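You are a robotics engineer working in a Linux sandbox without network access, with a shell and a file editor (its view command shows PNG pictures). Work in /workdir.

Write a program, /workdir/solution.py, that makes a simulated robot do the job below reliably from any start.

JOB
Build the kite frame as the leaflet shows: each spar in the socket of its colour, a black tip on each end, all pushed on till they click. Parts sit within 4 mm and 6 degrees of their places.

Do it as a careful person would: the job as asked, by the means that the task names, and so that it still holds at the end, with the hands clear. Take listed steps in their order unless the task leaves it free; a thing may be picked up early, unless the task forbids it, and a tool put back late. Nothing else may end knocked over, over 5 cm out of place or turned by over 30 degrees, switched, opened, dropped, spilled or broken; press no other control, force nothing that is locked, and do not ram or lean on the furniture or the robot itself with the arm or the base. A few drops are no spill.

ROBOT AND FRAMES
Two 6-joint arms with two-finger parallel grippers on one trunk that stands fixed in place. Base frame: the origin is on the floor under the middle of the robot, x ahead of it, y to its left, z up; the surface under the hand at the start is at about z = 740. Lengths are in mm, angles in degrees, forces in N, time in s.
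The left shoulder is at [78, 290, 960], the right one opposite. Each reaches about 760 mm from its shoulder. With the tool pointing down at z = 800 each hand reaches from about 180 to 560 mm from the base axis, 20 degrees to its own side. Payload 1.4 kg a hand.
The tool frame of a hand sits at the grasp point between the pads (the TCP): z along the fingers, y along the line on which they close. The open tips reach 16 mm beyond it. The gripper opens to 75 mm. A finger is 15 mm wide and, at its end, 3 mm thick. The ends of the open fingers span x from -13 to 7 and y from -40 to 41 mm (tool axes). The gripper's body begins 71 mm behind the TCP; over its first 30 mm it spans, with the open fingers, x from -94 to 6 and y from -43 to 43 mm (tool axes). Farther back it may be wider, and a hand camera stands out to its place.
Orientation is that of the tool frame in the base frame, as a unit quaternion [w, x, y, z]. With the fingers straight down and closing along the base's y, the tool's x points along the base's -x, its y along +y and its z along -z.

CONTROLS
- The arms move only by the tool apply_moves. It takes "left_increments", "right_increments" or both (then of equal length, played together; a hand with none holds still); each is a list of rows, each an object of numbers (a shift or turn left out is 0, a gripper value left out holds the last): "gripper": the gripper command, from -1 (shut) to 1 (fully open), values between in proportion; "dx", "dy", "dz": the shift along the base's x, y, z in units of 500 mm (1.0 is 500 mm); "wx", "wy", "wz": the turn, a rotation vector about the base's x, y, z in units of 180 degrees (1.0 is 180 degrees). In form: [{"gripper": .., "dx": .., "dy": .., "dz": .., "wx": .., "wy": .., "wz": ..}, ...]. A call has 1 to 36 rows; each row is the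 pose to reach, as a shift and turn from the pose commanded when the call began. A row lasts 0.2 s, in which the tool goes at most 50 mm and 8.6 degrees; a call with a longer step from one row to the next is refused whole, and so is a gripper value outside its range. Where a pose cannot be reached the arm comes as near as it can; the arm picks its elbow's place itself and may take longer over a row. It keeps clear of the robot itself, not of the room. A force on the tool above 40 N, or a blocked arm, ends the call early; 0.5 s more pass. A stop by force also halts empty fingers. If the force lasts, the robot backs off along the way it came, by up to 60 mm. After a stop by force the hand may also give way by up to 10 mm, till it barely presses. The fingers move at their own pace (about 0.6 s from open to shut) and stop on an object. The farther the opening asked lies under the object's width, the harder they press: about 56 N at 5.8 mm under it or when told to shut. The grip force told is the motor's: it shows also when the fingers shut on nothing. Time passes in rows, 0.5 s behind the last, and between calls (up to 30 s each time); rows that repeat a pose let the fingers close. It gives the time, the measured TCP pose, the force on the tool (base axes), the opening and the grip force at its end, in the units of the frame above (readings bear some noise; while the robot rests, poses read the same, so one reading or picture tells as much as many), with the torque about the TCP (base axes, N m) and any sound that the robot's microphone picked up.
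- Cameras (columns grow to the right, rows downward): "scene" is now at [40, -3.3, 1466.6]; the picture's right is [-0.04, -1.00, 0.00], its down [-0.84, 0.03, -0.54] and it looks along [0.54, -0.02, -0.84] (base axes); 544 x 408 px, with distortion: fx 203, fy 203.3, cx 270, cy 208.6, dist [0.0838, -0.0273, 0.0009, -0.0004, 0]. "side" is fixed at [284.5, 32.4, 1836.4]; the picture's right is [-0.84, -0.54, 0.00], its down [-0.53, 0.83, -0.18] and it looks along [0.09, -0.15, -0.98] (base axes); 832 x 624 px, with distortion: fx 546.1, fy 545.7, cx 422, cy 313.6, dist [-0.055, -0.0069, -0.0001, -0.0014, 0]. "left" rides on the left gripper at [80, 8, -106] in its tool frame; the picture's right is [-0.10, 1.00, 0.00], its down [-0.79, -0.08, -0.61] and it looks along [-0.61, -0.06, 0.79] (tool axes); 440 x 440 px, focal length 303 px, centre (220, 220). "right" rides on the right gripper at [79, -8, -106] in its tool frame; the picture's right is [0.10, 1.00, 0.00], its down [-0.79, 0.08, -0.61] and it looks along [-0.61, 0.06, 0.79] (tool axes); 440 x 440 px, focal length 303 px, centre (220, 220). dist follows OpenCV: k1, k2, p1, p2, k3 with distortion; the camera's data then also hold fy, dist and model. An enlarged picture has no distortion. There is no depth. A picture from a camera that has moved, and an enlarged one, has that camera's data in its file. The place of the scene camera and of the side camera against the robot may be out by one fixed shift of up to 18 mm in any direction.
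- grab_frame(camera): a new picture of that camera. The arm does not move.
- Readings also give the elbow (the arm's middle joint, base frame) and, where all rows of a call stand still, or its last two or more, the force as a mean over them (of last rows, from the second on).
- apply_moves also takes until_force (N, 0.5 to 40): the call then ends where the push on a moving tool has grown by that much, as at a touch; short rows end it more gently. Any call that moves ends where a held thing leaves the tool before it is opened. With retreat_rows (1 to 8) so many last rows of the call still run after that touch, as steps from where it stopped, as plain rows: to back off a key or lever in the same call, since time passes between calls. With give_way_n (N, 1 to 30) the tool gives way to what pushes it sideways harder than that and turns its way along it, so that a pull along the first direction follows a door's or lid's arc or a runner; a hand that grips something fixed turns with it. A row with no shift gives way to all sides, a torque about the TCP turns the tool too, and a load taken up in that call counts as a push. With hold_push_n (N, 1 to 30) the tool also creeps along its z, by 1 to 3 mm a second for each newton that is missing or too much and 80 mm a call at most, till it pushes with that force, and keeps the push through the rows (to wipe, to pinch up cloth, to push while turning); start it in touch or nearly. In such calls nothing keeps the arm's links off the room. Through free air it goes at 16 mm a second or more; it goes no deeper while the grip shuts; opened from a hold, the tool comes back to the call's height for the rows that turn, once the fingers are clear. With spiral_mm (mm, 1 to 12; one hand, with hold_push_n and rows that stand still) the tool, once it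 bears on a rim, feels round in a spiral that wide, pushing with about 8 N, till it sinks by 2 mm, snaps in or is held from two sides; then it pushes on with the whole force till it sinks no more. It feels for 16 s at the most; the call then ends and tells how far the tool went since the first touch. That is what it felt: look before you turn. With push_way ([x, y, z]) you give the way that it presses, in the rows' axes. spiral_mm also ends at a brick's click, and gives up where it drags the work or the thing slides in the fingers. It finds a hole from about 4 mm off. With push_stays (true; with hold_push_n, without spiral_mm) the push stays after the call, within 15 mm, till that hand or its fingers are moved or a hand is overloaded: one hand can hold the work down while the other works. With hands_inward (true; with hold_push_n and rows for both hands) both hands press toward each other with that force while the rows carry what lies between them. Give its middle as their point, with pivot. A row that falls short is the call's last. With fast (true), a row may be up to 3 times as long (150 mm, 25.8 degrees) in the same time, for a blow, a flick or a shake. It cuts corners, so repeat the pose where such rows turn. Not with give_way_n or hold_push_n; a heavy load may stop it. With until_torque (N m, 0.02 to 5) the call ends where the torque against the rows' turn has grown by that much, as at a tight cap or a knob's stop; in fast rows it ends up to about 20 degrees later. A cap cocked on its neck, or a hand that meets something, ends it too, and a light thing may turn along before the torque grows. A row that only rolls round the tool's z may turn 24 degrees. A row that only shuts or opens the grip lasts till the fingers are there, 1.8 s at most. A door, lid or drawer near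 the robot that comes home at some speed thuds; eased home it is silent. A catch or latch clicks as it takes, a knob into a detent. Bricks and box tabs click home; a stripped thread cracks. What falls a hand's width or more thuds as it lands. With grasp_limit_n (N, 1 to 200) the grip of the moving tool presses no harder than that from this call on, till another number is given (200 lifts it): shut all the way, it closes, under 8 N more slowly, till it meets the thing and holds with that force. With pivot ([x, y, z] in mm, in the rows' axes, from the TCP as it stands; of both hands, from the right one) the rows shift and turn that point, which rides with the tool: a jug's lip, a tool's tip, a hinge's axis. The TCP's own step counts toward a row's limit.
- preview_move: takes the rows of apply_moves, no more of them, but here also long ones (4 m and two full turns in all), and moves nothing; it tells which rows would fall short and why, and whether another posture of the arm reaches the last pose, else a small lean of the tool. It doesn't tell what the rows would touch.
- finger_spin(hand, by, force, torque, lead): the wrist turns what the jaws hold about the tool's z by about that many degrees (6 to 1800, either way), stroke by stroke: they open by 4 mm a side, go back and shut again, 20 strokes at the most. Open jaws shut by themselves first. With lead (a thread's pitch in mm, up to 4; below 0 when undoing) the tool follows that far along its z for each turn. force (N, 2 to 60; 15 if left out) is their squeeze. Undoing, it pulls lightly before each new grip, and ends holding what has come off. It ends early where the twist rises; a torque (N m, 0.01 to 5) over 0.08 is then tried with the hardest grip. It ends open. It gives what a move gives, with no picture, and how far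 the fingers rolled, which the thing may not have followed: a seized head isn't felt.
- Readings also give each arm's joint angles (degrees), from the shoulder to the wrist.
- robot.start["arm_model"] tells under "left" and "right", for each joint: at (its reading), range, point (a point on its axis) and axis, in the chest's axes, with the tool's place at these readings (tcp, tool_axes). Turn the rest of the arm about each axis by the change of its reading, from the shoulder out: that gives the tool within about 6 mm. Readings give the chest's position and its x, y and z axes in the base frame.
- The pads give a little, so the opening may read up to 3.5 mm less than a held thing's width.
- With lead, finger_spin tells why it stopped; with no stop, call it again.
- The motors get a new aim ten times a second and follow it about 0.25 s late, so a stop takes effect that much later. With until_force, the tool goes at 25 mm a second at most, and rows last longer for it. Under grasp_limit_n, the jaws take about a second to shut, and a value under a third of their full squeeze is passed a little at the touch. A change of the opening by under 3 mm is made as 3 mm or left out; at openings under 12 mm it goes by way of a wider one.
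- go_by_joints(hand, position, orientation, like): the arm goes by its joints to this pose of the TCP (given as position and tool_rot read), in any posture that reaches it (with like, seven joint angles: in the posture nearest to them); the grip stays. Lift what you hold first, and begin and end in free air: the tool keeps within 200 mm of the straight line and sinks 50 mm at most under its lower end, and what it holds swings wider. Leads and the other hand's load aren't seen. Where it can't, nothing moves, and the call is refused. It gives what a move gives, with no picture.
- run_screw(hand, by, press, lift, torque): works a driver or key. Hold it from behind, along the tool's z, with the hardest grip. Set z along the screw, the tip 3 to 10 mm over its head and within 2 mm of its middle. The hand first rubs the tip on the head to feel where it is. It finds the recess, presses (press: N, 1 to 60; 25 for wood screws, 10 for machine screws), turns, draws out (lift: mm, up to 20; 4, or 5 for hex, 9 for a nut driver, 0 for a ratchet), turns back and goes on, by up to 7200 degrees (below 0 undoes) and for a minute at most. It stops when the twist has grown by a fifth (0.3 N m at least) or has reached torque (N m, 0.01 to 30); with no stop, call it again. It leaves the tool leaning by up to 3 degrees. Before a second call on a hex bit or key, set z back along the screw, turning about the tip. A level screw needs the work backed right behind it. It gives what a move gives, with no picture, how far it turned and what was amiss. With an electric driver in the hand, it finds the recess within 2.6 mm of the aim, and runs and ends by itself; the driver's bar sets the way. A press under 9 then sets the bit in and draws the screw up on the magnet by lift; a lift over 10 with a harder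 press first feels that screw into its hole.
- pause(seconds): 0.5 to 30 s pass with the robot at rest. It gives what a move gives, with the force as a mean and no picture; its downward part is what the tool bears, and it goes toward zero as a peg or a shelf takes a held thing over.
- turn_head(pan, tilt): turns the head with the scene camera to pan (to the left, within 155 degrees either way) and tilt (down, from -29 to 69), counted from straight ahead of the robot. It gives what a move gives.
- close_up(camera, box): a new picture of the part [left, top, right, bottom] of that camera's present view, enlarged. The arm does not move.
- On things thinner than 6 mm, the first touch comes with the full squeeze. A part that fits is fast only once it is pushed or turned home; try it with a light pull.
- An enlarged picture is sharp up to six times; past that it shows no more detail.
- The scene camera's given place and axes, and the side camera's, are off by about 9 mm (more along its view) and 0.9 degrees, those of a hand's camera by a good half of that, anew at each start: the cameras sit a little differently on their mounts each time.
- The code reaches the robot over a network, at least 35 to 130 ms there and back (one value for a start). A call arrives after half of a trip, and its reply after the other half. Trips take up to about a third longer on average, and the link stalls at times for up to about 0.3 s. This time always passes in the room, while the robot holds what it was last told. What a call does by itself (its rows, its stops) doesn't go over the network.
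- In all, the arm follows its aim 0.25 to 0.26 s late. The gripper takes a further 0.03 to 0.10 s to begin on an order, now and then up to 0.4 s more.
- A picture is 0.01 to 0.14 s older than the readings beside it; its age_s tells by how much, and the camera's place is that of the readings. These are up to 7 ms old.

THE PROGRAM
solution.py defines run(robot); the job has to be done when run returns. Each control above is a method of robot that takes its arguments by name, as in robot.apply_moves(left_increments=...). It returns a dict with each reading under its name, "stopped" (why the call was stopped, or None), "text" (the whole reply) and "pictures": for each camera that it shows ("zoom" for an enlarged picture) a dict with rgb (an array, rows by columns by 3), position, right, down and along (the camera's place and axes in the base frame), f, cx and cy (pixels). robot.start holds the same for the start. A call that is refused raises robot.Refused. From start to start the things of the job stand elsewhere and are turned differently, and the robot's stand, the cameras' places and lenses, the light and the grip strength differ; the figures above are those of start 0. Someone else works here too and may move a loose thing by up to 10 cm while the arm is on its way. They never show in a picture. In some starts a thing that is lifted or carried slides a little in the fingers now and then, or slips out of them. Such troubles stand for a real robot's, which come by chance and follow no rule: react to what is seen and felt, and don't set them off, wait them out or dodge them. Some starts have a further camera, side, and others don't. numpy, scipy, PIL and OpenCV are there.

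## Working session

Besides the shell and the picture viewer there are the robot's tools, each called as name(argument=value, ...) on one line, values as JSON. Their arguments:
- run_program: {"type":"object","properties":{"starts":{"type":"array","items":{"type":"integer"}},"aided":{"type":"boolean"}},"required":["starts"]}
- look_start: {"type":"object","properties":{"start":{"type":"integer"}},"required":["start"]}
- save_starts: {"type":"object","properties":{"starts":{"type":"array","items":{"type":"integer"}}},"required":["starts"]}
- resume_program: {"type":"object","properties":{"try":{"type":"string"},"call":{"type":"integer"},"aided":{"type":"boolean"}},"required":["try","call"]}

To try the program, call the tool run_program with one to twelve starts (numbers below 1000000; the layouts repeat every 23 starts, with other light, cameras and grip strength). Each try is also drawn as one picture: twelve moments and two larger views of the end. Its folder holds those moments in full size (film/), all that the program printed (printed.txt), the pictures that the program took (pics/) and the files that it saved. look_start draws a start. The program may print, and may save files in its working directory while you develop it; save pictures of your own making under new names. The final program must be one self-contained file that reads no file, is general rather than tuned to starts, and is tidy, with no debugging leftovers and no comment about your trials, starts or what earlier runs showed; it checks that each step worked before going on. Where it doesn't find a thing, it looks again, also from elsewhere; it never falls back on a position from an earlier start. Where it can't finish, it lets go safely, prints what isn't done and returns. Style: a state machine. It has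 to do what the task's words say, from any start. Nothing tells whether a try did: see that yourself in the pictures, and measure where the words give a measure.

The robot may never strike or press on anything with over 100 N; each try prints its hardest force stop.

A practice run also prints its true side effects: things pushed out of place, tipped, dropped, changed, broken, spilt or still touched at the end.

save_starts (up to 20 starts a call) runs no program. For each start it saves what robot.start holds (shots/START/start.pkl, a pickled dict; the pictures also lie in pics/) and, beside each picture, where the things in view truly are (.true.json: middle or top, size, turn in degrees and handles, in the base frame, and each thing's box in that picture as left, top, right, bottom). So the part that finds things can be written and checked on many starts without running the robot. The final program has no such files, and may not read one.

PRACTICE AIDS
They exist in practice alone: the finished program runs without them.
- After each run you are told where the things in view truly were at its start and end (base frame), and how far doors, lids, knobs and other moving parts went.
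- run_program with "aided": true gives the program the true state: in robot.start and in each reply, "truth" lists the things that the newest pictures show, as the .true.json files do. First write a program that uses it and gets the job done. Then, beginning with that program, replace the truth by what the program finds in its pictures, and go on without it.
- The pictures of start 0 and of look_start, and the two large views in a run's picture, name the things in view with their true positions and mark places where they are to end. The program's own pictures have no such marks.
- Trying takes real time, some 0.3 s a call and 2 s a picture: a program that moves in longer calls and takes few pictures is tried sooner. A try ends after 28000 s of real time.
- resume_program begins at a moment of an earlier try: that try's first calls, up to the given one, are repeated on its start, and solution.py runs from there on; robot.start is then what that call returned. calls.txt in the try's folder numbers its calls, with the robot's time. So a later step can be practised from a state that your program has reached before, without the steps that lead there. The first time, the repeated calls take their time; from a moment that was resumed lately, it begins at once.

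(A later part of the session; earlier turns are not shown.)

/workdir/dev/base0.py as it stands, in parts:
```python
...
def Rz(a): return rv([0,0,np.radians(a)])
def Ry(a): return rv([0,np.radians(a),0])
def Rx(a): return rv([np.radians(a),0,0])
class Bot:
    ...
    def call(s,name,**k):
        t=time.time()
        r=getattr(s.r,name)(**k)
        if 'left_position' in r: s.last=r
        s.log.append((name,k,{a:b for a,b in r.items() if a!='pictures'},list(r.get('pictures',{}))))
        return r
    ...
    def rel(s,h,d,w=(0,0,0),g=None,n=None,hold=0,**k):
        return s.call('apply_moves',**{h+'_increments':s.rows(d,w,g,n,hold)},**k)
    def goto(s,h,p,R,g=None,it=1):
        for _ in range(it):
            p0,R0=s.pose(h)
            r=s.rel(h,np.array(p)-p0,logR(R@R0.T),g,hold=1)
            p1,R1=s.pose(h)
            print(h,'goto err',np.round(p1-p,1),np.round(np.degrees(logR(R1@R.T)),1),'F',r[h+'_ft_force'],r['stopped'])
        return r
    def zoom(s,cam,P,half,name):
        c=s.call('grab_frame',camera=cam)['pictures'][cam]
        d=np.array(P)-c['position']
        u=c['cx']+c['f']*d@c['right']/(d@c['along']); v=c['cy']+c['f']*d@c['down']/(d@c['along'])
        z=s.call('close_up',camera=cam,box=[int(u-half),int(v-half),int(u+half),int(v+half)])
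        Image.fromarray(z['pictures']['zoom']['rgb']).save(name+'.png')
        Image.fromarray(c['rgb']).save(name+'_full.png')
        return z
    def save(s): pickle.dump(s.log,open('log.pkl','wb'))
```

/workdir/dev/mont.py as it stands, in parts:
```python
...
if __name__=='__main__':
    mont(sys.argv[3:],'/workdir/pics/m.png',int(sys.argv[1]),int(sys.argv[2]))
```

```bash
cd /workdir; cat > dev/a_kin.py <<'E'
import numpy as np
import cv2
from scipy.spatial.transform import Rotation

# ---------------------------------------------------------------- geometry
EX, EY, EZ = np.eye(3)
SIDE = {'left': 1.0, 'right': -1.0}
OTHER = {'left': 'right', 'right': 'left'}
DOWN = np.diag([-1.0, 1.0, -1.0])


def unit(v):
    v = np.asarray(v, float)
    return v / np.maximum(np.linalg.norm(v, axis=-1, keepdims=True), 1e-12)


def rot(vector):
    """Rotation matrix of a rotation vector in radians."""
    return cv2.Rodrigues(np.asarray(vector, float).reshape(3))[0]


def turn(axis, degrees):
    return rot(unit(axis) * np.radians(degrees))


def rotvec(matrix):
    return Rotation.from_matrix(matrix).as_rotvec()


def angle_between(a, b):
    return float(np.degrees(np.arccos(np.clip(unit(a) @ unit(b), -1, 1))))


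def swing(a, b):
    """The smallest rotation that takes direction a to direction b."""
    axis = np.cross(unit(a), unit(b))
    if np.linalg.norm(axis) < 1e-9:
        return np.eye(3) if np.dot(a, b) > 0 else turn(axes_along(a)[:, 1], 180)
    return turn(axis, angle_between(a, b))


def axes_along(x, up=EZ):
    """Right-handed axes with the given x and with z as near to `up` as it can be."""
    x = unit(x)
    y = np.cross(up, x)
    if np.linalg.norm(y) < 1e-6:
        y = np.cross(np.roll(up, 1), x)
    y = unit(y)
    return np.column_stack([x, y, np.cross(x, y)])


def pose(rotation=None, position=(0, 0, 0)):
    T = np.eye(4)
    if rotation is not None:
        T[:3, :3] = rotation
    T[:3, 3] = position
    return T


def shift(x=0.0, y=0.0, z=0.0):
    return pose(None, (x, y, z))


def inverse(T):
    return pose(T[:3, :3].T, -T[:3, :3].T @ T[:3, 3])


def place(T, points):
    return np.asarray(points, float) @ T[:3, :3].T + T[:3, 3]


def blend(A, B, part):
    R = rot(part * rotvec(B[:3, :3] @ A[:3, :3].T)) @ A[:3, :3]
    return pose(R, A[:3, 3] + part * (B[:3, 3] - A[:3, 3]))


def pose_gap(A, B):
    """Distance (mm) and angle (degrees) between two poses."""
    return (float(np.linalg.norm(A[:3, 3] - B[:3, 3])),
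            float(np.degrees(np.linalg.norm(rotvec(A[:3, :3] @ B[:3, :3].T)))))


# -------------------------------------------------------------- kinematics
SHOULDER_OUT, UPPER_ARM, FOREARM, WRIST = 20.0, 264.0, 252.24, 74.0
FOREARM_BEND = np.radians(13.76)
TCP_FROM_WRIST = np.array([44.0, 0.0, 166.3])
JOINT_LOW = np.radians([-140, -88, 2, -88, -88, -118])
JOINT_HIGH = np.radians([140, 118, 175, 88, 88, 118])


def axis_turns(axis, angles):
    c, s = np.cos(angles), np.sin(angles)
    R = np.zeros(np.shape(angles) + (3, 3))
    i, j = (axis + 1) % 3, (axis + 2) % 3
    R[..., axis, axis] = 1
    R[..., i, i] = R[..., j, j] = c
    R[..., j, i], R[..., i, j] = s, -s
    return R


class Arm:
    """Closed-form kinematics of one arm; every method also takes stacks of poses or angles."""

    def __init__(self, base):
        self.base = np.asarray(base, float)

    def chain(self, q):
        """Shoulder, elbow, wrist and hand joints, and the tool pose."""
        q = np.asarray(q, float)
        out = np.stack([np.cos(q[..., 0]), np.sin(q[..., 0]), 0 * q[..., 0]], -1)

        def link(length, lean):
            return length * (np.sin(lean)[..., None] * out + np.cos(lean)[..., None] * EZ)

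        pitch = q[..., 1] + q[..., 2] + q[..., 3]
        shoulder = self.base + SHOULDER_OUT * out
        elbow = shoulder + link(UPPER_ARM, q[..., 1])
        wrist = elbow + link(FOREARM, q[..., 1] + q[..., 2] - FOREARM_BEND)
        hand = wrist + link(WRIST, pitch)
        R = axis_turns(2, q[..., 0]) @ axis_turns(1, pitch) @ axis_turns(0, q[..., 4]) @ axis_turns(2, q[..., 5])
        T = np.zeros(q.shape[:-1] + (4, 4))
        T[..., :3, :3], T[..., :3, 3], T[..., 3, 3] = R, hand + R @ TCP_FROM_WRIST, 1
        return shoulder, elbow, wrist, hand, T

    def tool(self, q):
        return self.chain(q)[-1]

    def joints(self, T):
        """Joint angles with the elbow up; not a number where the pose is out of reach."""
        R = T[..., :3, :3]
        hand = T[..., :3, 3] - R @ TCP_FROM_WRIST - self.base
        q0 = np.arctan2(hand[..., 1], hand[..., 0])
        M = axis_turns(2, -q0) @ R
        q4 = -np.arcsin(np.clip(M[..., 1, 2], -1, 1))
        q5 = np.arctan2(M[..., 1, 0], M[..., 1, 1])
        pitch = np.arctan2(M[..., 0, 2], M[..., 2, 2]) % (2 * np.pi)
        r = np.hypot(hand[..., 0], hand[..., 1]) - SHOULDER_OUT - WRIST * np.sin(pitch)
        z = hand[..., 2] - WRIST * np.cos(pitch)
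        cosine = (r * r + z * z - UPPER_ARM ** 2 - FOREARM ** 2) / (2 * UPPER_ARM * FOREARM)
        bend = np.where(np.abs(cosine) <= 1, np.arccos(np.clip(cosine, -1, 1)), np.nan)
        q1 = np.arctan2(r, z) - np.arctan2(FOREARM * np.sin(bend), UPPER_ARM + FOREARM * np.cos(bend))
        q2 = bend + FOREARM_BEND
        return np.stack([q0, q1, q2, pitch - q1 - q2, q4, q5], -1)

    def jacobian(self, q):
        """Shift (mm) and turn (radians) of the tool per radian of each joint."""
        shoulder, elbow, wrist, hand, T = self.chain(q)
        across = np.array([-np.sin(q[0]), np.cos(q[0]), 0])
        fifth = axis_turns(2, q[0]) @ axis_turns(1, q[1] + q[2] + q[3]) @ EX
        axes = np.array([EZ, across, across, across, fifth, T[:3, 2]])
        points = np.array([self.base, shoulder, elbow, wrist, hand, hand])
        return np.vstack([np.cross(axes, T[:3, 3] - points).T, axes.T])


def joint_room(q):
    """Degrees left to the nearest joint limit, a stretched elbow counting as one."""
    low = JOINT_LOW.copy()
    low[2] = FOREARM_BEND + np.radians(8)
    room = np.degrees(np.minimum(q - low, JOINT_HIGH - q).min(-1))
    return np.where(np.isnan(room), -90.0, room)
E
cat > dev/t1.py <<'E'
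import pickle,sys
exec(open('/workdir/dev/a_kin.py').read())
np.set_printoptions(precision=2,suppress=True,linewidth=190)
def qR(q): return Rotation.from_quat([q[1],q[2],q[3],q[0]]).as_matrix()
arms={h:Arm([60,300*SIDE[h],960]) for h in SIDE}
st=pickle.load(open('shots/0/start.pkl','rb'))
P=lambda r,h:pose(qR(r[h+'_tool_rot']),r[h+'_position'])
for run in ('004','005'):
  log=pickle.load(open(f'runs/{run}_start0/log.pkl','rb'))
  cmd={h:P(st,h) for h in SIDE}
  for h in SIDE: print(np.degrees(arms[h].joints(cmd[h])),st[h+'_joint angles'])
  for n,k,r,_ in log[:30]:
    if n!='apply_moves': continue
    for h in SIDE:
        if h+'_increments' in k:
            w=k[h+'_increments'][-1]
            cmd[h]=pose(rot(np.pi*np.array([w['wx'],w['wy'],w['wz']]))@cmd[h][:3,:3],cmd[h][:3,3]+500*np.array([w['dx'],w['dy'],w['dz']]))
            q=arms[h].joints(P(r,h)); qc=arms[h].joints(cmd[h])
            J=arms[h].jacobian(q); tau=J[:3].T@np.array(r[h+'_ft_force'])/1000+J[3:].T@np.array(r[h+'_wrist_torque'])
            print(h[0],np.degrees(q).round(0),'e',np.degrees(qc-q),'tau',tau)
E
python3 dev/t1.py
```

```text
[-28.52  11.2   96.41  72.03   0.45 -28.29] [28.5, 11.1, 0.0, 96.5, 72.0, 89.5, 28.3]
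[-32.54   5.4   89.34  84.89   0.58 -32.2 ] [-32.5, 5.4, 0.0, 89.3, 84.9, 90.6, -32.2]
l [-20.  44.  74.  63.   0. -20.] e [ 0.37  0.61 -0.68  0.25 -0.18  0.26] tau [-0.73  1.22  2.88  2.19  0.27 -0.02]
l [-19.  44.  73.  62.   0. -19.] e [ 0.24  0.87 -0.98  0.62 -0.43  0.01] tau [-0.01  0.56  1.55  1.24 -0.01  0.04]
l [-19.  44.  73.  63.   0. -19.] e [ 0.11  0.85 -1.16  0.89 -0.64 -0.12] tau [-0.19  0.56  1.33  1.    0.08  0.07]
l [-19.  45.  72.  64.  -0. -19.] e [ 0.08  0.43 -0.22  0.05 -0.39 -0.26] tau [0.01 0.75 1.78 1.38 0.03 0.07]
l [-19.  45.  72.  64.  -0. -19.] e [ 0.12  0.68 -0.5   0.19 -0.36 -0.12] tau [-0.06  0.56  1.57  1.24  0.04  0.1 ]
l [-19.  45.  72.  64.  -0. -19.] e [ 0.12  0.78 -0.78  0.36 -0.36 -0.11] tau [-0.1   0.8   1.85  1.42  0.04  0.1 ]
l [-19.  45.  71.  64.  -0. -19.] e [ 0.15  0.79 -0.81  0.39 -0.36 -0.08] tau [-0.18  0.34  1.46  1.28  0.09  0.07]
l [-19.  45.  71.  64.  -0. -19.] e [ 0.2   0.8  -0.88  0.45 -0.36 -0.04] tau [-0.03  0.42  1.56  1.35  0.01  0.08]
l [-19.  46.  70.  64.  -0. -19.] e [ 0.18  0.74 -0.64  0.26 -0.36 -0.05] tau [-0.21  0.68  1.73  1.37  0.12  0.04]
l [-19.  46.  69.  65.  -0. -19.] e [ 0.2   0.51 -0.1  -0.05 -0.36 -0.03] tau [-0.83  0.11  1.02  0.98  0.39 -0.04]
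l [-19.  46.  69.  65.  -0. -19.] e [ 0.17  0.27  0.37 -0.28 -0.36 -0.06] tau [-0.39  0.17  0.87  0.79  0.18 -0.01]
l [-19.  46.  69.  65.  -0. -19.] e [ 0.19  0.1   0.73 -0.35 -0.32 -0.05] tau [-0.21 -0.59 -0.76 -0.41  0.16 -0.05]
l [-19.  46.  70.  65.  -0. -19.] e [ 0.09 -0.1   0.57 -0.43 -0.47 -0.14] tau [ 0.29 -0.6  -1.   -0.65 -0.03 -0.05]
l [-19.  46.  70.  65.  -0. -19.] e [ 0.08 -0.3   0.94 -0.59 -0.47 -0.15] tau [-0.09 -0.68 -1.13 -0.76  0.12 -0.06]
l [-19.  46.  70.  65.  -0. -19.] e [ 0.03 -0.66  0.98 -0.79 -0.41 -0.2 ] tau [-0.3   0.02  0.41  0.48  0.2  -0.04]
l [-19.  46.  71.  64.  -0. -19.] e [ 0.06 -0.74  0.98 -0.71 -0.41 -0.17] tau [-0.23 -1.09 -2.43 -1.8   0.2  -0.13]
l [-19.  46.  72.  64.  -0. -19.] e [-0.06 -0.84  0.36 -0.34 -0.41 -0.17] tau [-0.17 -1.16 -3.01 -2.38  0.1  -0.09]
l [-19.  46.  72.  64.  -0. -19.] e [-0.02 -0.93  0.4  -0.18 -0.37 -0.25] tau [ 0.19 -0.49 -1.57 -1.28 -0.04 -0.  ]
l [-20.  45.  73.  63.  -0. -20.] e [ 0.06 -0.81  0.13 -0.14 -0.41 -0.17] tau [ 0.44 -0.18 -0.4  -0.3  -0.12  0.05]
l [-20.  45.  73.  63.  -0. -20.] e [-0.02 -0.86  0.37 -0.23 -0.38 -0.25] tau [ 0.44 -0.56 -1.55 -1.22 -0.11 -0.03]
l [-19.  45.  73.  63.  -0. -20.] e [-0.08 -0.59 -0.17 -0.07 -0.41 -0.19] tau [ 0.08  0.37  0.16 -0.08  0.   -0.01]
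l [-19.  45.  73.  63.  -0. -20.] e [-0.01 -0.39 -0.5   0.06 -0.41 -0.13] tau [-0.16  0.02 -0.53 -0.56  0.11 -0.05]
l [-19.  45.  73.  63.  -0. -20.] e [ 0.03 -0.13 -0.95  0.25 -0.41 -0.08] tau [ 0.14  0.9   1.21  0.67 -0.1   0.13]
l [-19.  45.  73.  63.  -0. -20.] e [ 0.04  0.07 -0.94  0.4  -0.41 -0.08] tau [-0.25  0.77  0.96  0.5   0.14  0.02]
l [-19.  45.  73.  63.  -0. -20.] e [ 0.06 -0.03 -0.78  0.35 -0.41  0.06] tau [-0.52  0.96  1.56  0.96  0.2   0.05]
l [-19.  45.  73.  63.  -0. -20.] e [ 0.18 -0.15 -0.54  0.23 -0.41  0.17] tau [ 0.18  0.3   0.33  0.17 -0.07 -0.  ]
l [-19.  45.  73.  63.  -0. -20.] e [ 0.21 -0.17 -0.4   0.1  -0.41  0.32] tau [-0.16  0.38  0.48  0.23  0.06 -0.03]
l [-19.  45.  72.  63.  -0. -19.] e [ 0.25 -0.31 -0.19  0.03 -0.41  0.36] tau [-0.26  0.45  0.14 -0.12  0.13 -0.04]
l [-19.  45.  73.  63.  -0. -19.] e [ 0.19 -0.33 -0.15  0.12 -0.37  0.42] tau [ 0.15 -0.04 -0.6  -0.6   0.01 -0.11]
l [-19.  45.  73.  63.  -0. -19.] e [ 0.31 -0.41 -0.01  0.06 -0.37  0.54] tau [ 0.   -0.02 -0.81 -0.82  0.07 -0.06]
[-28.52  11.2   96.41  72.03   0.45 -28.29] [28.5, 11.1, 0.0, 96.5, 72.0, 89.5, 28.3]
[-32.54   5.4   89.34  84.89   0.58 -32.2 ] [-32.5, 5.4, 0.0, 89.3, 84.9, 90.6, -32.2]
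l [-29.  35.  98.  28.  -2.  -5.] e [ 0.11  0.21 -0.02 -0.74 -0.03  0.59] tau [-0.22  0.77  1.94  1.3   0.1  -0.08]
l [-29.  35.  98.  27.  -2.  -4.] e [ 0.12  0.37 -0.07 -0.46 -0.07  0.32] tau [ 0.02  0.03  0.63  0.56  0.03 -0.04]
l [-28.  73.  28.  75.  -0.  -4.] e [0.24  nan  nan  nan 0.27 0.16] tau [-0.67  1.29  1.77  1.76  0.23 -0.09]
l [-28.  80.  18.  82.  -0.  -3.] e [ 0.4    nan   nan   nan  0.67 -0.03] tau [ 0.44 -0.57  0.03  0.57 -0.18  0.06]
l [-8. 28. 88. 63. -0. -8.] e [ 0.24  6.25 -8.75  6.88  1.27 -0.27] tau [-0.11 -0.51 -1.66 -1.26 -0.01 -0.06]
l [ 12.  26. 107.  47.  -0. -78.] e [ 1.4   2.58 -2.33  0.17  4.86  0.4 ] tau [-0.16  0.05 -0.15 -0.13  0.   -0.  ]
l [ 12.  26. 107.  46.  -0. -78.] e [ 1.32  3.21 -2.7   0.43  5.08  0.64] tau [ 0.18  0.12 -0.22 -0.21 -0.13 -0.01]
r [20. 41. 84. 54. -0. 52.] e [ 0.08  1.05 -0.86 -0.06  0.19  0.45] tau [-0.53  0.56  1.81  1.41  0.31 -0.27]
r [20. 43. 83. 54. -0. 53.] e [ 0.17  0.83 -0.55 -0.14  0.18  0.66] tau [-0.01  0.96  1.94  1.31  0.09 -0.28]
r [-13.  37.  86.  57.   0. -13.] e [-0.17  0.75 -1.19  0.73 -0.06 -0.37] tau [ 0.64 -0.06 -0.08 -0.05 -0.27  0.15]
r [ -16.   36.   92.   57.  -13. -117.] e [-0.26  0.52 -0.02  0.62 -0.39 -0.41] tau [ 0.42 -0.26 -0.1   0.03 -0.14  0.03]
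r [ -16.   36.   93.   58.  -13. -117.] e [-0.12  0.58  0.07  0.44 -0.38 -0.29] tau [-0.1  -0.43 -0.5  -0.25  0.02 -0.  ]
r [ 30.  54.  45.  81.  -1. -60.] e [-0.01  0.36 -0.03 -0.01  0.36  0.23] tau [-0.5   1.77  2.97  2.57 -0.09  0.39]
```

```bash
cd /workdir; cat dev/a_kin.py dev/base0.py > solution.py; cat >> solution.py <<'E'
def run(robot):
    b=Bot(robot)
    P=np.array([560,120,1000.])
    R=Ry(90)   # z forward, x down
    b.goto('left',[450,200,980],Ry(135))
    for nm,roll,g in (('a',0,1),('b',0,-1),('c',90,-1),('d',-90,1),('e',45,0)):
        b.goto('left',P,R@Rz(roll),g=g,it=2)
        b.zoom('side',P-[90,0,0],100,'h'+nm)
        b.zoom('scene',P-[90,0,0],70,'s'+nm)
    b.save()
E
cat > dev/t2.py <<'E'
import pickle,sys,glob,json
exec(open('/workdir/dev/a_kin.py').read())
from PIL import Image
def qR(q): return Rotation.from_quat([q[1],q[2],q[3],q[0]]).as_matrix()
d=sorted(glob.glob('runs/*'))[-1]
log=pickle.load(open(d+'/log.pkl','rb'))
zs=sorted(glob.glob(d+'/pics/*zoom.png')); k=0; outs=[]
for n,kw,r,_ in log:
    if 'left_position' in r: T=pose(qR(r['left_tool_rot']),r['left_position'])
    if n=='close_up':
        f=zs[k];k+=1
        if kw['camera']!='side': continue
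        c=json.load(open(f[:-3]+'json')); im=cv2.imread(f)
        Rc=np.array([c['right'],c['down'],c['along']]); 
        # orthographic-like resample on the plane through the TCP, in tool axes
        v=np.abs(T[2,:2]); ax=1 if v[0]>v[1] else 0
        a,z=np.meshgrid(np.arange(-130,130,.5),np.arange(-230,40,.5))
        Pt=np.zeros(a.shape+(3,)); Pt[...,ax]=a; Pt[...,2]=z
        Q=(place(T,Pt)-c['position'])@Rc.T
        o=cv2.remap(im,(c['f']*Q[...,0]/Q[...,2]+c['cx']).astype('f4'),(c['f']*Q[...,1]/Q[...,2]+c['cy']).astype('f4'),1)
        o=(255*(o/255.)**.6).astype('u1')
        for g in range(-120,121,40): cv2.line(o,(int((g+130)*2),0),(int((g+130)*2),540),(0,255,255) if g==0 else (255,200,0),1); cv2.putText(o,'xy'[ax]+str(g),(int((g+130)*2),12),0,.4,(0,0,255))
        for g in range(-200,21,40): cv2.line(o,(0,int((g+230)*2)),(520,int((g+230)*2)),(0,255,255) if g==0 else (255,200,0),1); cv2.putText(o,str(g),(0,int((g+230)*2)),0,.4,(0,0,255))
        outs.append(o)
cv2.imwrite('pics/m.png',np.vstack([np.hstack(outs[:2]),np.hstack(outs[2:4])]))
E
```

```text
(no output)
```

run_program(starts=[0], aided=true)

```text
start 0: the program ran to its end; ended at 27 s after 31 calls; force stops 0; side effects: none; picture: runs/006_start0/film.png
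truly, at the start (base frame, mm): centre cross middle [531.0, 52.0, 757.0], turned 156.0 degrees; yellow spar middle [510.0, -218.0, 759.0], turned -123.0 degrees; spar tip middle [385.0, 340.0, 761.0], turned 12.0 degrees; blue spar middle [536.0, -194.0, 759.0], turned -123.0 degrees; spar tip middle [405.0, -394.0, 761.0], turned 22.0 degrees; red spar middle [554.0, -166.0, 759.0], turned -123.0 degrees; spar tip middle [428.0, 350.0, 761.0], turned 12.0 degrees; green spar middle [499.0, -252.0, 759.0], turned -123.0 degrees; spar tip middle [445.0, -378.0, 761.0], turned 22.0 degrees; tip board middle [406.0, 344.0, 748.0], turned -77.0 degrees; tip board middle [425.0, -387.0, 748.0], turned -68.0 degrees
truly, at the end (base frame, mm): centre cross middle [531.0, 52.0, 757.0], turned 156.0 degrees; yellow spar middle [510.0, -218.0, 759.0], turned -123.0 degrees; spar tip middle [385.0, 340.0, 761.0], turned 12.0 degrees; blue spar middle [536.0, -194.0, 759.0], turned -123.0 degrees; spar tip middle [405.0, -394.0, 761.0], turned 22.0 degrees; red spar middle [554.0, -166.0, 759.0], turned -123.0 degrees; spar tip middle [428.0, 350.0, 761.0], turned 12.0 degrees; green spar middle [499.0, -252.0, 759.0], turned -123.0 degrees; spar tip middle [445.0, -378.0, 761.0], turned 22.0 degrees; tip board middle [425.0, -387.0, 748.0], turned -68.0 degrees; tip board middle [406.0, 344.0, 748.0], turned -77.0 degrees; leaflet middle [827.0, -124.0, 873.0], turned -73.0 degrees; spar rest middle [520.0, -203.0, 750.0], turned -123.0 degrees
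left goto err [ 0.2 -4.1 -4.1] [-0.5  1.  -0.2] F [0.1, -0.9, -0.6] None
left goto err [-2.   7.2  2.2] [ 0.1 -0.2  0.6] F [-2.9, 1.8, 2.5] None
left goto err [-0.1  1.4  0.5] [-0.  -0.3  0.2] F [-4.5, 2.0, 2.2] None
left goto err [ 0.9 -1.2  2. ] [-0.1 -0.4 -0.1] F [-3.5, 2.7, -0.8] None
left goto err [ 0.5 -1.3  1.1] [ 0.1 -0.2 -0.1] F [-1.4, 1.1, 0.2] None
left goto err [-0.5  0.5  0.3] [-0.1  0.1  0.2] F [-4.0, 3.4, 0.7] None
left goto err [ 0.4  1.1 -0.7] [0.1 0.2 0.1] F [-2.2, 1.8, 2.3] None
left goto err [ 0.2 -3.6  4.8] [-1.526e+02  1.000e-01 -1.000e-01] F [-0.6, -0.3, 1.7] None
left goto err [ 0.1 -3.6  4.8] [-1.526e+02  1.000e-01 -1.000e-01] F [-1.4, 0.2, 2.1] None
left goto err [ 1.6 -1.5 -8.5] [ 1.1 -0.  -0.6] F [2.5, -2.0, -1.8] None
left goto err [ 0.  -0.5 -2.1] [ 0.2  0.1 -0.4] F [1.8, -1.7, -1.9] None
```

```bash
cd /workdir; python3 dev/t2.py
```

```text
(no output)
```

View /workdir/pics/m.png

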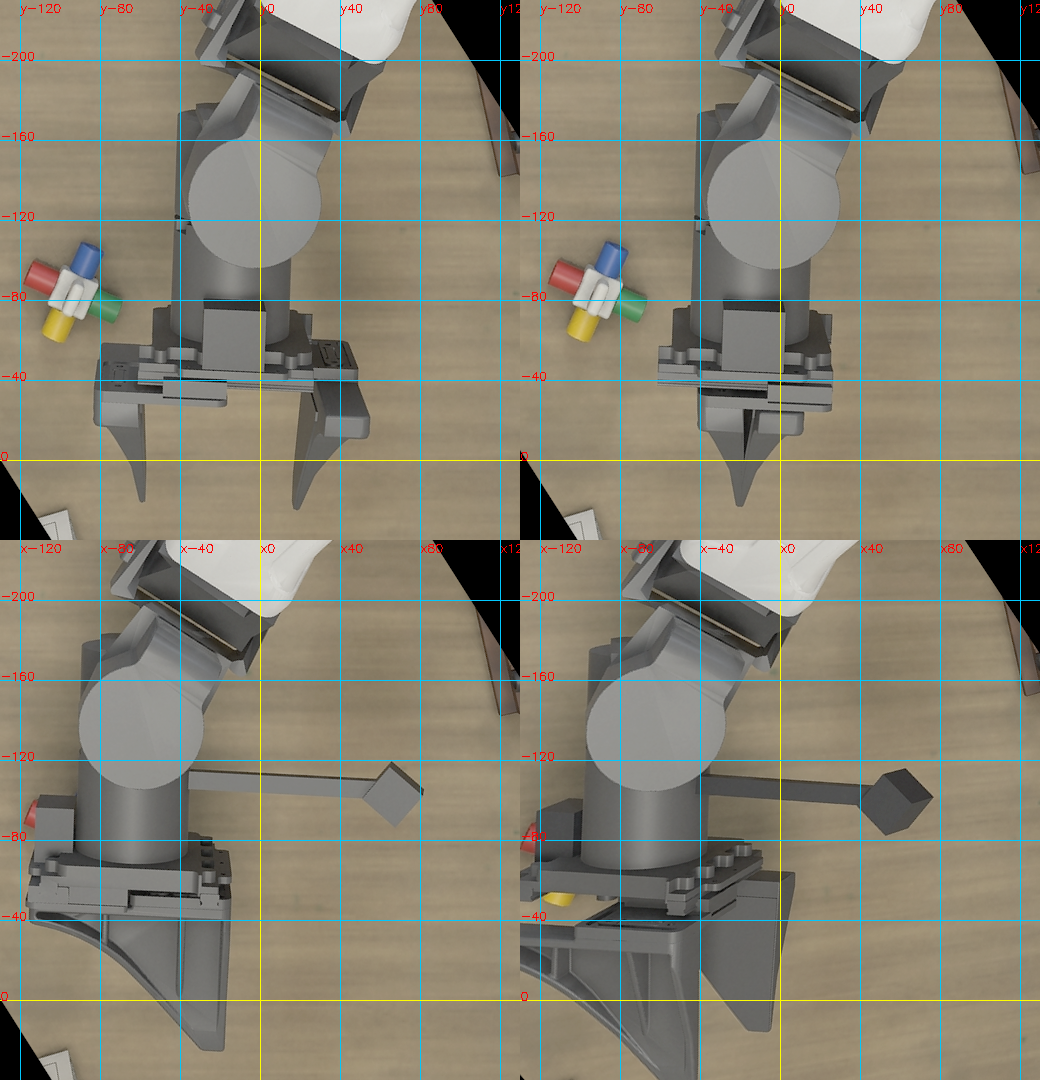

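```bash
cd /workdir; cat dev/a_kin.py dev/base0.py > solution.py; cat >> solution.py <<'E'
np.set_printoptions(precision=2,suppress=True,linewidth=190)
def run(robot):
    b=Bot(robot); h='right'
    arm=Arm([60,-300,960])
    P=lambda:pose(qR(b.last[h+'_tool_rot']),b.last[h+'_position'])
    st={'cmd':P()}
    def send(qs,**k):
        rows=[]
        for q in qs:
            T=arm.tool(q); C=st['cmd']
            d=(T[:3,3]-C[:3,3])/500; w=rotvec(T[:3,:3]@C[:3,:3].T)/np.pi
            rows.append(dict(dx=d[0],dy=d[1],dz=d[2],wx=w[0],wy=w[1],wz=w[2],gripper=-1))
        r=b.call('apply_moves',**{h+'_increments':[{a:float(v) for a,v in r.items()} for r in rows]},**k)
        st['cmd']=T
        return r
    def line(q1,n):
        q0=arm.joints(st['cmd']); return [q0+(q1-q0)*(i+1)/n for i in range(n)]
    T0=pose(Rz(30)@Ry(-15)@DOWN,[400,-120,850]); q0=arm.joints(T0)
    send(line(q0,16))
    rng=np.random.default_rng(0)
    D=np.radians([.25,.8,1.,.5,.4,.5])
    pats={'plain':[], 'd2':[2,-1.8,1.6,-1.4,1.2,-1,.8,-.6,0], 'd3':[3,-2.6,2.2,-1.9,1.6,-1.3,1.0,-.7,.4,0],'slow':[1.8,1.8,-1.5,-1.5,1.25,1.25,-1,-1,.8,.8,-.6,-.6,0],'short':[2,-1.5,1,-.5,0]}
    for name,pat in pats.items():
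        E=[];X=[]
        for i in range(10):
            q=q0+np.radians(rng.normal(0,1.0,6))
            sg=np.array([1,1,-1,1,1,1])
            r=send(line(q,2)+[q+a*D*sg for a in pat])
            E.append(np.degrees(q-arm.joints(P()))); X.append(P()[:3,3]-arm.tool(q)[:3,3])
        print(name,'mean',np.mean(E,0),'sd',np.std(E,0),'xyz',np.mean(X,0),np.std(X,0))
    # stiffness: press on the table
    T1=pose(Rz(30)@Ry(-15)@DOWN,[400,-120,772]); send(line(arm.joints(T1),4))
    for z in list(range(768,730,-3))+list(range(738,770,6)):
        T1[2,3]=z; q=arm.joints(T1); r=send([q,q,q])
        qq=arm.joints(P()); 
        print(z,P()[:3,3],'e',np.degrees(q-qq),'F',r[h+'_ft_force'],r[h+'_wrist_torque'],r['stopped'])
    print(arm.jacobian(qq)[:3])
    b.save()
E
```

```text
(no output)
```

run_program(starts=[0], aided=true)

```text
start 0: the program ran to its end; ended at 154 s after 71 calls; force stops 0; side effects: none; picture: runs/007_start0/film.png
truly, at the start (base frame, mm): centre cross middle [531.0, 52.0, 757.0], turned 156.0 degrees; yellow spar middle [510.0, -218.0, 759.0], turned -123.0 degrees; spar tip middle [385.0, 340.0, 761.0], turned 12.0 degrees; blue spar middle [536.0, -194.0, 759.0], turned -123.0 degrees; spar tip middle [405.0, -394.0, 761.0], turned 22.0 degrees; red spar middle [554.0, -166.0, 759.0], turned -123.0 degrees; spar tip middle [428.0, 350.0, 761.0], turned 12.0 degrees; green spar middle [499.0, -252.0, 759.0], turned -123.0 degrees; spar tip middle [445.0, -378.0, 761.0], turned 22.0 degrees; tip board middle [406.0, 344.0, 748.0], turned -77.0 degrees; tip board middle [425.0, -387.0, 748.0], turned -68.0 degrees
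truly, at the end (base frame, mm): centre cross middle [531.0, 52.0, 757.0], turned 156.0 degrees; yellow spar middle [510.0, -218.0, 759.0], turned -123.0 degrees; spar tip middle [385.0, 340.0, 761.0], turned 12.0 degrees; blue spar middle [536.0, -194.0, 759.0], turned -123.0 degrees; spar tip middle [405.0, -394.0, 761.0], turned 22.0 degrees; red spar middle [554.0, -166.0, 759.0], turned -123.0 degrees; spar tip middle [428.0, 350.0, 761.0], turned 12.0 degrees; green spar middle [499.0, -252.0, 759.0], turned -123.0 degrees; spar tip middle [445.0, -378.0, 761.0], turned 22.0 degrees; spar rest middle [520.0, -203.0, 750.0], turned -123.0 degrees; tip board middle [425.0, -387.0, 748.0], turned -68.0 degrees; tip board middle [406.0, 344.0, 748.0], turned -77.0 degrees; leaflet middle [827.0, -124.0, 873.0], turned -73.0 degrees
3 -0.11 -0.02 -0.07 -0.03 -0.01] sd [0.04 0.13 0.27 0.23 0.08 0.07] xyz [-0.6  -0.23 -0.8 ] [0.71 0.41 0.92]
short mean [-0.08 -0.29  0.03  0.01 -0.08 -0.07] sd [0.12 0.22 0.1  0.13 0.15 0.11] xyz [-0.47  0.15 -1.77] [0.7  0.72 1.42]
768 [ 402.1 -119.1  772.6] e [ 0.26  0.4   0.63 -0.82  0.44 -0.36] F [-1.0, -0.3, 2.1] [-0.01, 0.03, -0.05] None
765 [ 402.3 -118.7  770.1] e [ 0.2   0.5   0.59 -0.75  0.4  -0.38] F [0.2, -0.5, 2.1] [0.01, 0.07, -0.01] None
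762 [ 402.5 -118.4  768.2] e [ 0.18  0.61  0.72 -0.99  0.4  -0.4 ] F [0.1, -0.5, 2.2] [0.03, 0.11, 0.0] None
759 [ 402.2 -118.5  764.3] e [ 0.17  0.54  0.57 -0.79  0.41 -0.3 ] F [0.4, 0.2, 1.6] [0.03, 0.06, -0.03] None
756 [ 402.1 -118.5  760.7] e [ 0.17  0.41  0.65 -0.85  0.43 -0.3 ] F [0.7, 0.5, 2.0] [0.03, 0.07, -0.01] None
753 [ 402.4 -118.8  757.6] e [ 0.23  0.38  0.68 -0.84  0.45 -0.24] F [-0.6, -0.5, 2.2] [0.01, 0.06, -0.03] None
750 [ 402.7 -118.1  756.7] e [ 0.15  0.68  0.77 -1.12  0.4  -0.32] F [-0.2, 0.3, 2.6] [0.02, 0.09, -0.05] None
747 [ 402.7 -118.   756.6] e [ 0.13  1.11  0.86 -1.64  0.4  -0.33] F [-0.1, 0.1, 4.8] [0.03, 0.11, -0.03] None
744 [ 402.6 -118.   756.4] e [ 0.13  1.55  0.91 -2.13  0.4  -0.34] F [0.1, -1.0, 7.3] [0.0, 0.16, -0.03] None
741 [ 402.6 -118.   756.2] e [ 0.13  1.99  0.97 -2.62  0.4  -0.34] F [-0.1, -1.1, 9.4] [-0.03, 0.15, -0.02] None
738 [ 402.4 -117.9  756. ] e [ 0.1   2.45  0.98 -3.1   0.39 -0.37] F [-1.8, -2.0, 11.0] [-0.02, 0.09, 0.01] None
735 [ 402.4 -117.9  755.8] e [ 0.1   2.89  1.03 -3.58  0.39 -0.37] F [-1.9, -2.0, 12.8] [-0.01, 0.13, -0.03] None
732 [ 402.4 -117.9  755.7] e [ 0.1   3.35  1.07 -4.09  0.39 -0.37] F [-3.2, -2.2, 13.4] [0.0, 0.11, 0.05] None
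738 [ 402.4 -117.9  755.9] e [ 0.1   2.43  0.98 -3.08  0.39 -0.37] F [-2.0, -1.6, 12.0] [0.01, -0.01, -0.02] None
744 [ 402.4 -117.9  756.3] e [ 0.1   1.56  0.86 -2.09  0.39 -0.37] F [-0.6, -1.5, 8.0] [0.0, 0.02, -0.03] None
750 [ 402.6 -118.2  756.6] e [ 0.15  0.69  0.73 -1.08  0.4  -0.32] F [0.6, 0.1, 2.9] [0.02, 0.05, -0.04] None
756 [ 402.6 -118.2  756.9] e [ 0.14 -0.1   0.41  0.13  0.38 -0.32] F [2.4, 0.9, 0.0] [0.0, 0.01, -0.06] None
762 [ 399.7 -119.6  757.3] e [ 0.11 -0.93  0.32  0.21  0.32 -0.37] F [2.5, 1.3, -1.6] [0.06, -0.05, 0.01] None
768 [ 397.6 -120.9  761.5] e [ 0.13 -1.09  0.1   0.11  0.31 -0.38] F [1.4, 0.4, -2.4] [0.06, -0.1, 0.0] None
[[-179.1  -175.65 -363.39 -215.71   77.73  -21.72]
 [ 337.6   -92.47 -191.3  -113.55 -147.02   38.26]
 [   0.   -362.16 -205.06  -15.92   -1.18    0.33]]
```

```bash
cd /workdir; d=$(ls -d runs/* | tail -1); head -8 $d/printed.txt
```

```text
plain mean [ 0.06 -0.12 -0.03 -0.1  -0.09  0.12] sd [0.23 0.5  0.32 0.47 0.29 0.29] xyz [-0.36 -1.06 -0.99] [3.21 2.08 3.59]
d2 mean [-0.02 -0.26 -0.07  0.   -0.05 -0.  ] sd [0.11 0.19 0.17 0.15 0.09 0.12] xyz [-0.8  -0.4  -1.94] [0.57 0.83 1.07]
d3 mean [-0.07 -0.11 -0.08 -0.06 -0.06 -0.11] sd [0.05 0.15 0.2  0.12 0.08 0.08] xyz [-1.05 -0.09 -1.1 ] [0.53 0.5  0.6 ]
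slow mean [-0.03 -0.11 -0.02 -0.07 -0.03 -0.01] sd [0.04 0.13 0.27 0.23 0.08 0.07] xyz [-0.6  -0.23 -0.8 ] [0.71 0.41 0.92]
short mean [-0.08 -0.29  0.03  0.01 -0.08 -0.07] sd [0.12 0.22 0.1  0.13 0.15 0.11] xyz [-0.47  0.15 -1.77] [0.7  0.72 1.42]
768 [ 402.1 -119.1  772.6] e [ 0.26  0.4   0.63 -0.82  0.44 -0.36] F [-1.0, -0.3, 2.1] [-0.01, 0.03, -0.05] None
765 [ 402.3 -118.7  770.1] e [ 0.2   0.5   0.59 -0.75  0.4  -0.38] F [0.2, -0.5, 2.1] [0.01, 0.07, -0.01] None
762 [ 402.5 -118.4  768.2] e [ 0.18  0.61  0.72 -0.99  0.4  -0.4 ] F [0.1, -0.5, 2.2] [0.03, 0.11, 0.0] None
```

```bash
cd /workdir; cat dev/a_kin.py dev/base0.py > solution.py; cat >> solution.py <<'E'
np.set_printoptions(precision=2,suppress=True,linewidth=190)
def run(robot):
    b=Bot(robot)
    RL=Rx(-35)@Ry(-15)@DOWN; RR=Rx(35)@Ry(-15)@DOWN
    b.goto('left',[420,60,850],RL,g=-1,it=2)
    b.goto('right',[420,-60,850],RR,g=-1,it=2)
    def pv(**k):
        r=robot.preview_move(**k); print(r['text'])
    pv(right_increments=[dict(dy=y/500) for y in range(10,250,10)])
    pv(right_increments=[dict(dy=y/1000) for y in range(10,250,10)],left_increments=[dict(dy=-y/1000) for y in range(10,250,10)])
    b.goto('left',[420,100,850],Ry(-15)@DOWN,it=2)
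    b.goto('right',[420,-100,850],Ry(-15)@DOWN,it=2)
    pv(right_increments=[dict(dy=y/500) for y in range(10,250,10)])
    for i in range(14):
        r=b.rel('right',[0,10,0],n=2)
        print(r['right_position'],r['left_position'],r['right_ft_force'],r['stopped'],[l for l in r['text'].split('\n') if ':' not in l or 'short' in l])
    b.rel('right',[0,-100,0])
E
```

```text
(no output)
```

run_program(starts=[0], aided=true)

```text
start 0: the program ran to its end; ended at 28 s after 26 calls; force stops 0; side effects: none; picture: runs/008_start0/film.png
truly, at the start (base frame, mm): centre cross middle [531.0, 52.0, 757.0], turned 156.0 degrees; yellow spar middle [510.0, -218.0, 759.0], turned -123.0 degrees; spar tip middle [385.0, 340.0, 761.0], turned 12.0 degrees; blue spar middle [536.0, -194.0, 759.0], turned -123.0 degrees; spar tip middle [405.0, -394.0, 761.0], turned 22.0 degrees; red spar middle [554.0, -166.0, 759.0], turned -123.0 degrees; spar tip middle [428.0, 350.0, 761.0], turned 12.0 degrees; green spar middle [499.0, -252.0, 759.0], turned -123.0 degrees; spar tip middle [445.0, -378.0, 761.0], turned 22.0 degrees; tip board middle [406.0, 344.0, 748.0], turned -77.0 degrees; tip board middle [425.0, -387.0, 748.0], turned -68.0 degrees
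truly, at the end (base frame, mm): centre cross middle [531.0, 52.0, 757.0], turned 156.0 degrees; yellow spar middle [510.0, -218.0, 759.0], turned -123.0 degrees; spar tip middle [385.0, 340.0, 761.0], turned 12.0 degrees; blue spar middle [536.0, -194.0, 759.0], turned -123.0 degrees; spar tip middle [405.0, -394.0, 761.0], turned 22.0 degrees; red spar middle [554.0, -166.0, 759.0], turned -123.0 degrees; spar tip middle [428.0, 350.0, 761.0], turned 12.0 degrees; green spar middle [499.0, -252.0, 759.0], turned -123.0 degrees; spar tip middle [445.0, -378.0, 761.0], turned 22.0 degrees; spar rest middle [520.0, -203.0, 750.0], turned -123.0 degrees; tip board middle [406.0, 344.0, 748.0], turned -77.0 degrees; tip board middle [425.0, -387.0, 748.0], turned -68.0 degrees; leaflet middle [827.0, -124.0, 873.0], turned -73.0 degrees
 F [1.7, -0.3, 0.8] None
right hand would fall short: row 6, 7, 8, 9, 10, 11, 12, 13, 14, 15, 16, 17, 18, 19, 20, 21, 22, 23, 24 (row 6: the arm would meet the other arm; short by 10.0 mm and 0.0 degrees; no clear posture reaches the last pose from here)
[419.3, -91.1, 849.0] [419.2, 99.4, 850.1] [-7.0, -5.3, 0.2] None []
[419.2, -80.8, 849.3] [419.3, 99.3, 850.1] [-4.8, -2.5, -0.3] None []
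[419.4, -70.8, 849.4] [419.3, 99.3, 850.2] [-4.3, -3.1, 0.8] None []
[418.8, -60.9, 849.8] [419.3, 99.2, 850.2] [-4.5, -4.2, -0.4] None []
[418.2, -50.2, 849.6] [419.4, 99.2, 850.2] [-4.9, -3.0, -0.2] None []
[418.7, -48.4, 850.3] [419.4, 99.1, 850.2] [-5.4, -5.7, -0.3] None ['right hand out of reach, approached as far as the arm can: row 1 (row 1: the arm would meet the other arm; short by 3.0 mm and 0.0 degrees)']
[419.1, -48.1, 850.0] [419.4, 99.1, 850.2] [-4.4, -3.9, 0.4] None ['right hand out of reach, approached as far as the arm can: row 1 (row 1: the arm would meet the other arm; short by 5.0 mm and 0.0 degrees)']
[419.1, -48.1, 850.0] [419.4, 99.1, 850.2] [-3.0, -4.3, -0.2] None ['right hand out of reach, approached as far as the arm can: row 1 (row 1: the arm would meet the other arm; short by 5.0 mm and 0.0 degrees)']
[419.1, -48.0, 850.1] [419.7, 99.0, 850.3] [-3.9, -2.7, -0.2] None ['right hand out of reach, approached as far as the arm can: row 1 (row 1: the arm would meet the other arm; short by 5.0 mm and 0.0 degrees)']
[419.1, -48.0, 850.1] [419.7, 99.0, 850.4] [-2.9, -2.8, -0.9] None ['right hand out of reach, approached as far as the arm can: row 1 (row 1: the arm would meet the other arm; short by 5.0 mm and 0.0 degrees)']
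[419.1, -47.9, 850.1] [419.7, 98.9, 850.4] [-3.2, -3.2, -0.3] None ['right hand out of reach, approached as far as the arm can: row 1 (row 1: the arm would meet the other arm; short by 5.0 mm and 0.0 degrees)']
[419.2, -47.9, 850.1] [419.7, 98.9, 850.4] [-3.5, -2.9, -1.0] None ['right hand out of reach, approached as far as the arm can: row 1 (row 1: the arm would meet the other arm; short by 5.0 mm and 0.0 degrees)']
[419.3, -48.0, 850.2] [419.8, 98.9, 850.4] [-3.4, -2.7, 0.5] None ['right hand out of reach, approached as far as the arm can: row 1 (row 1: the arm would meet the other arm; short by 5.0 mm and 0.0 degrees)']
[419.3, -48.0, 850.2] [419.8, 98.8, 850.4] [-4.2, -3.1, -0.2] None ['right hand out of reach, approached as far as the arm can: row 1 (row 1: the arm would meet the other arm; short by 5.0 mm and 0.0 degrees)']
```

```bash
cd /workdir; d=$(ls -d runs/* | tail -1); head -14 $d/printed.txt
```

```text
left goto err [ 2.4 -1.6  4.2] [ 0.1 -1.  -0.4] F [-0.7, -0.9, 1.5] None
left goto err [-0.6  0.1  0.4] [-0.  -0.1  0.2] F [0.4, -0.3, 1.9] None
right goto err [-3.9 -4.2  0. ] [-0.7  0.2 -0.1] F [-4.1, -1.8, 1.1] None
right goto err [1.3 0.6 1.4] [ 0.2 -0.3  0.1] F [-3.5, -2.2, -0.2] None
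right hand would fall short: row 20, 21, 22, 23, 24 (row 20: the arm would meet the other arm; short by 12.0 mm and 0.0 degrees; no clear posture reaches the last pose from here; it does with the tool turned by [21.0, -20.0, -8.0] degrees about the base axes)
every row is in reach
left goto err [-1.6  1.8 -2.3] [-1.   0.2  0.8] F [-3.2, 3.5, -0.1] None
left goto err [-0.9 -0.4  0. ] [-0.   0.5  0.3] F [-3.2, 3.2, 0.0] None
right goto err [2.8 2.6 1.5] [ 1.2 -0.1 -0.2] F [-0.8, -1.9, -0.5] None
right goto err [2.7 2.4 1.4] [ 0.4 -0.5 -0.1] F [1.7, -0.3, 0.8] None
right hand would fall short: row 6, 7, 8, 9, 10, 11, 12, 13, 14, 15, 16, 17, 18, 19, 20, 21, 22, 23, 24 (row 6: the arm would meet the other arm; short by 10.0 mm and 0.0 degrees; no clear posture reaches the last pose from here)
[419.3, -91.1, 849.0] [419.2, 99.4, 850.1] [-7.0, -5.3, 0.2] None []
[419.2, -80.8, 849.3] [419.3, 99.3, 850.1] [-4.8, -2.5, -0.3] None []
[419.4, -70.8, 849.4] [419.3, 99.3, 850.2] [-4.3, -3.1, 0.8] None []
```

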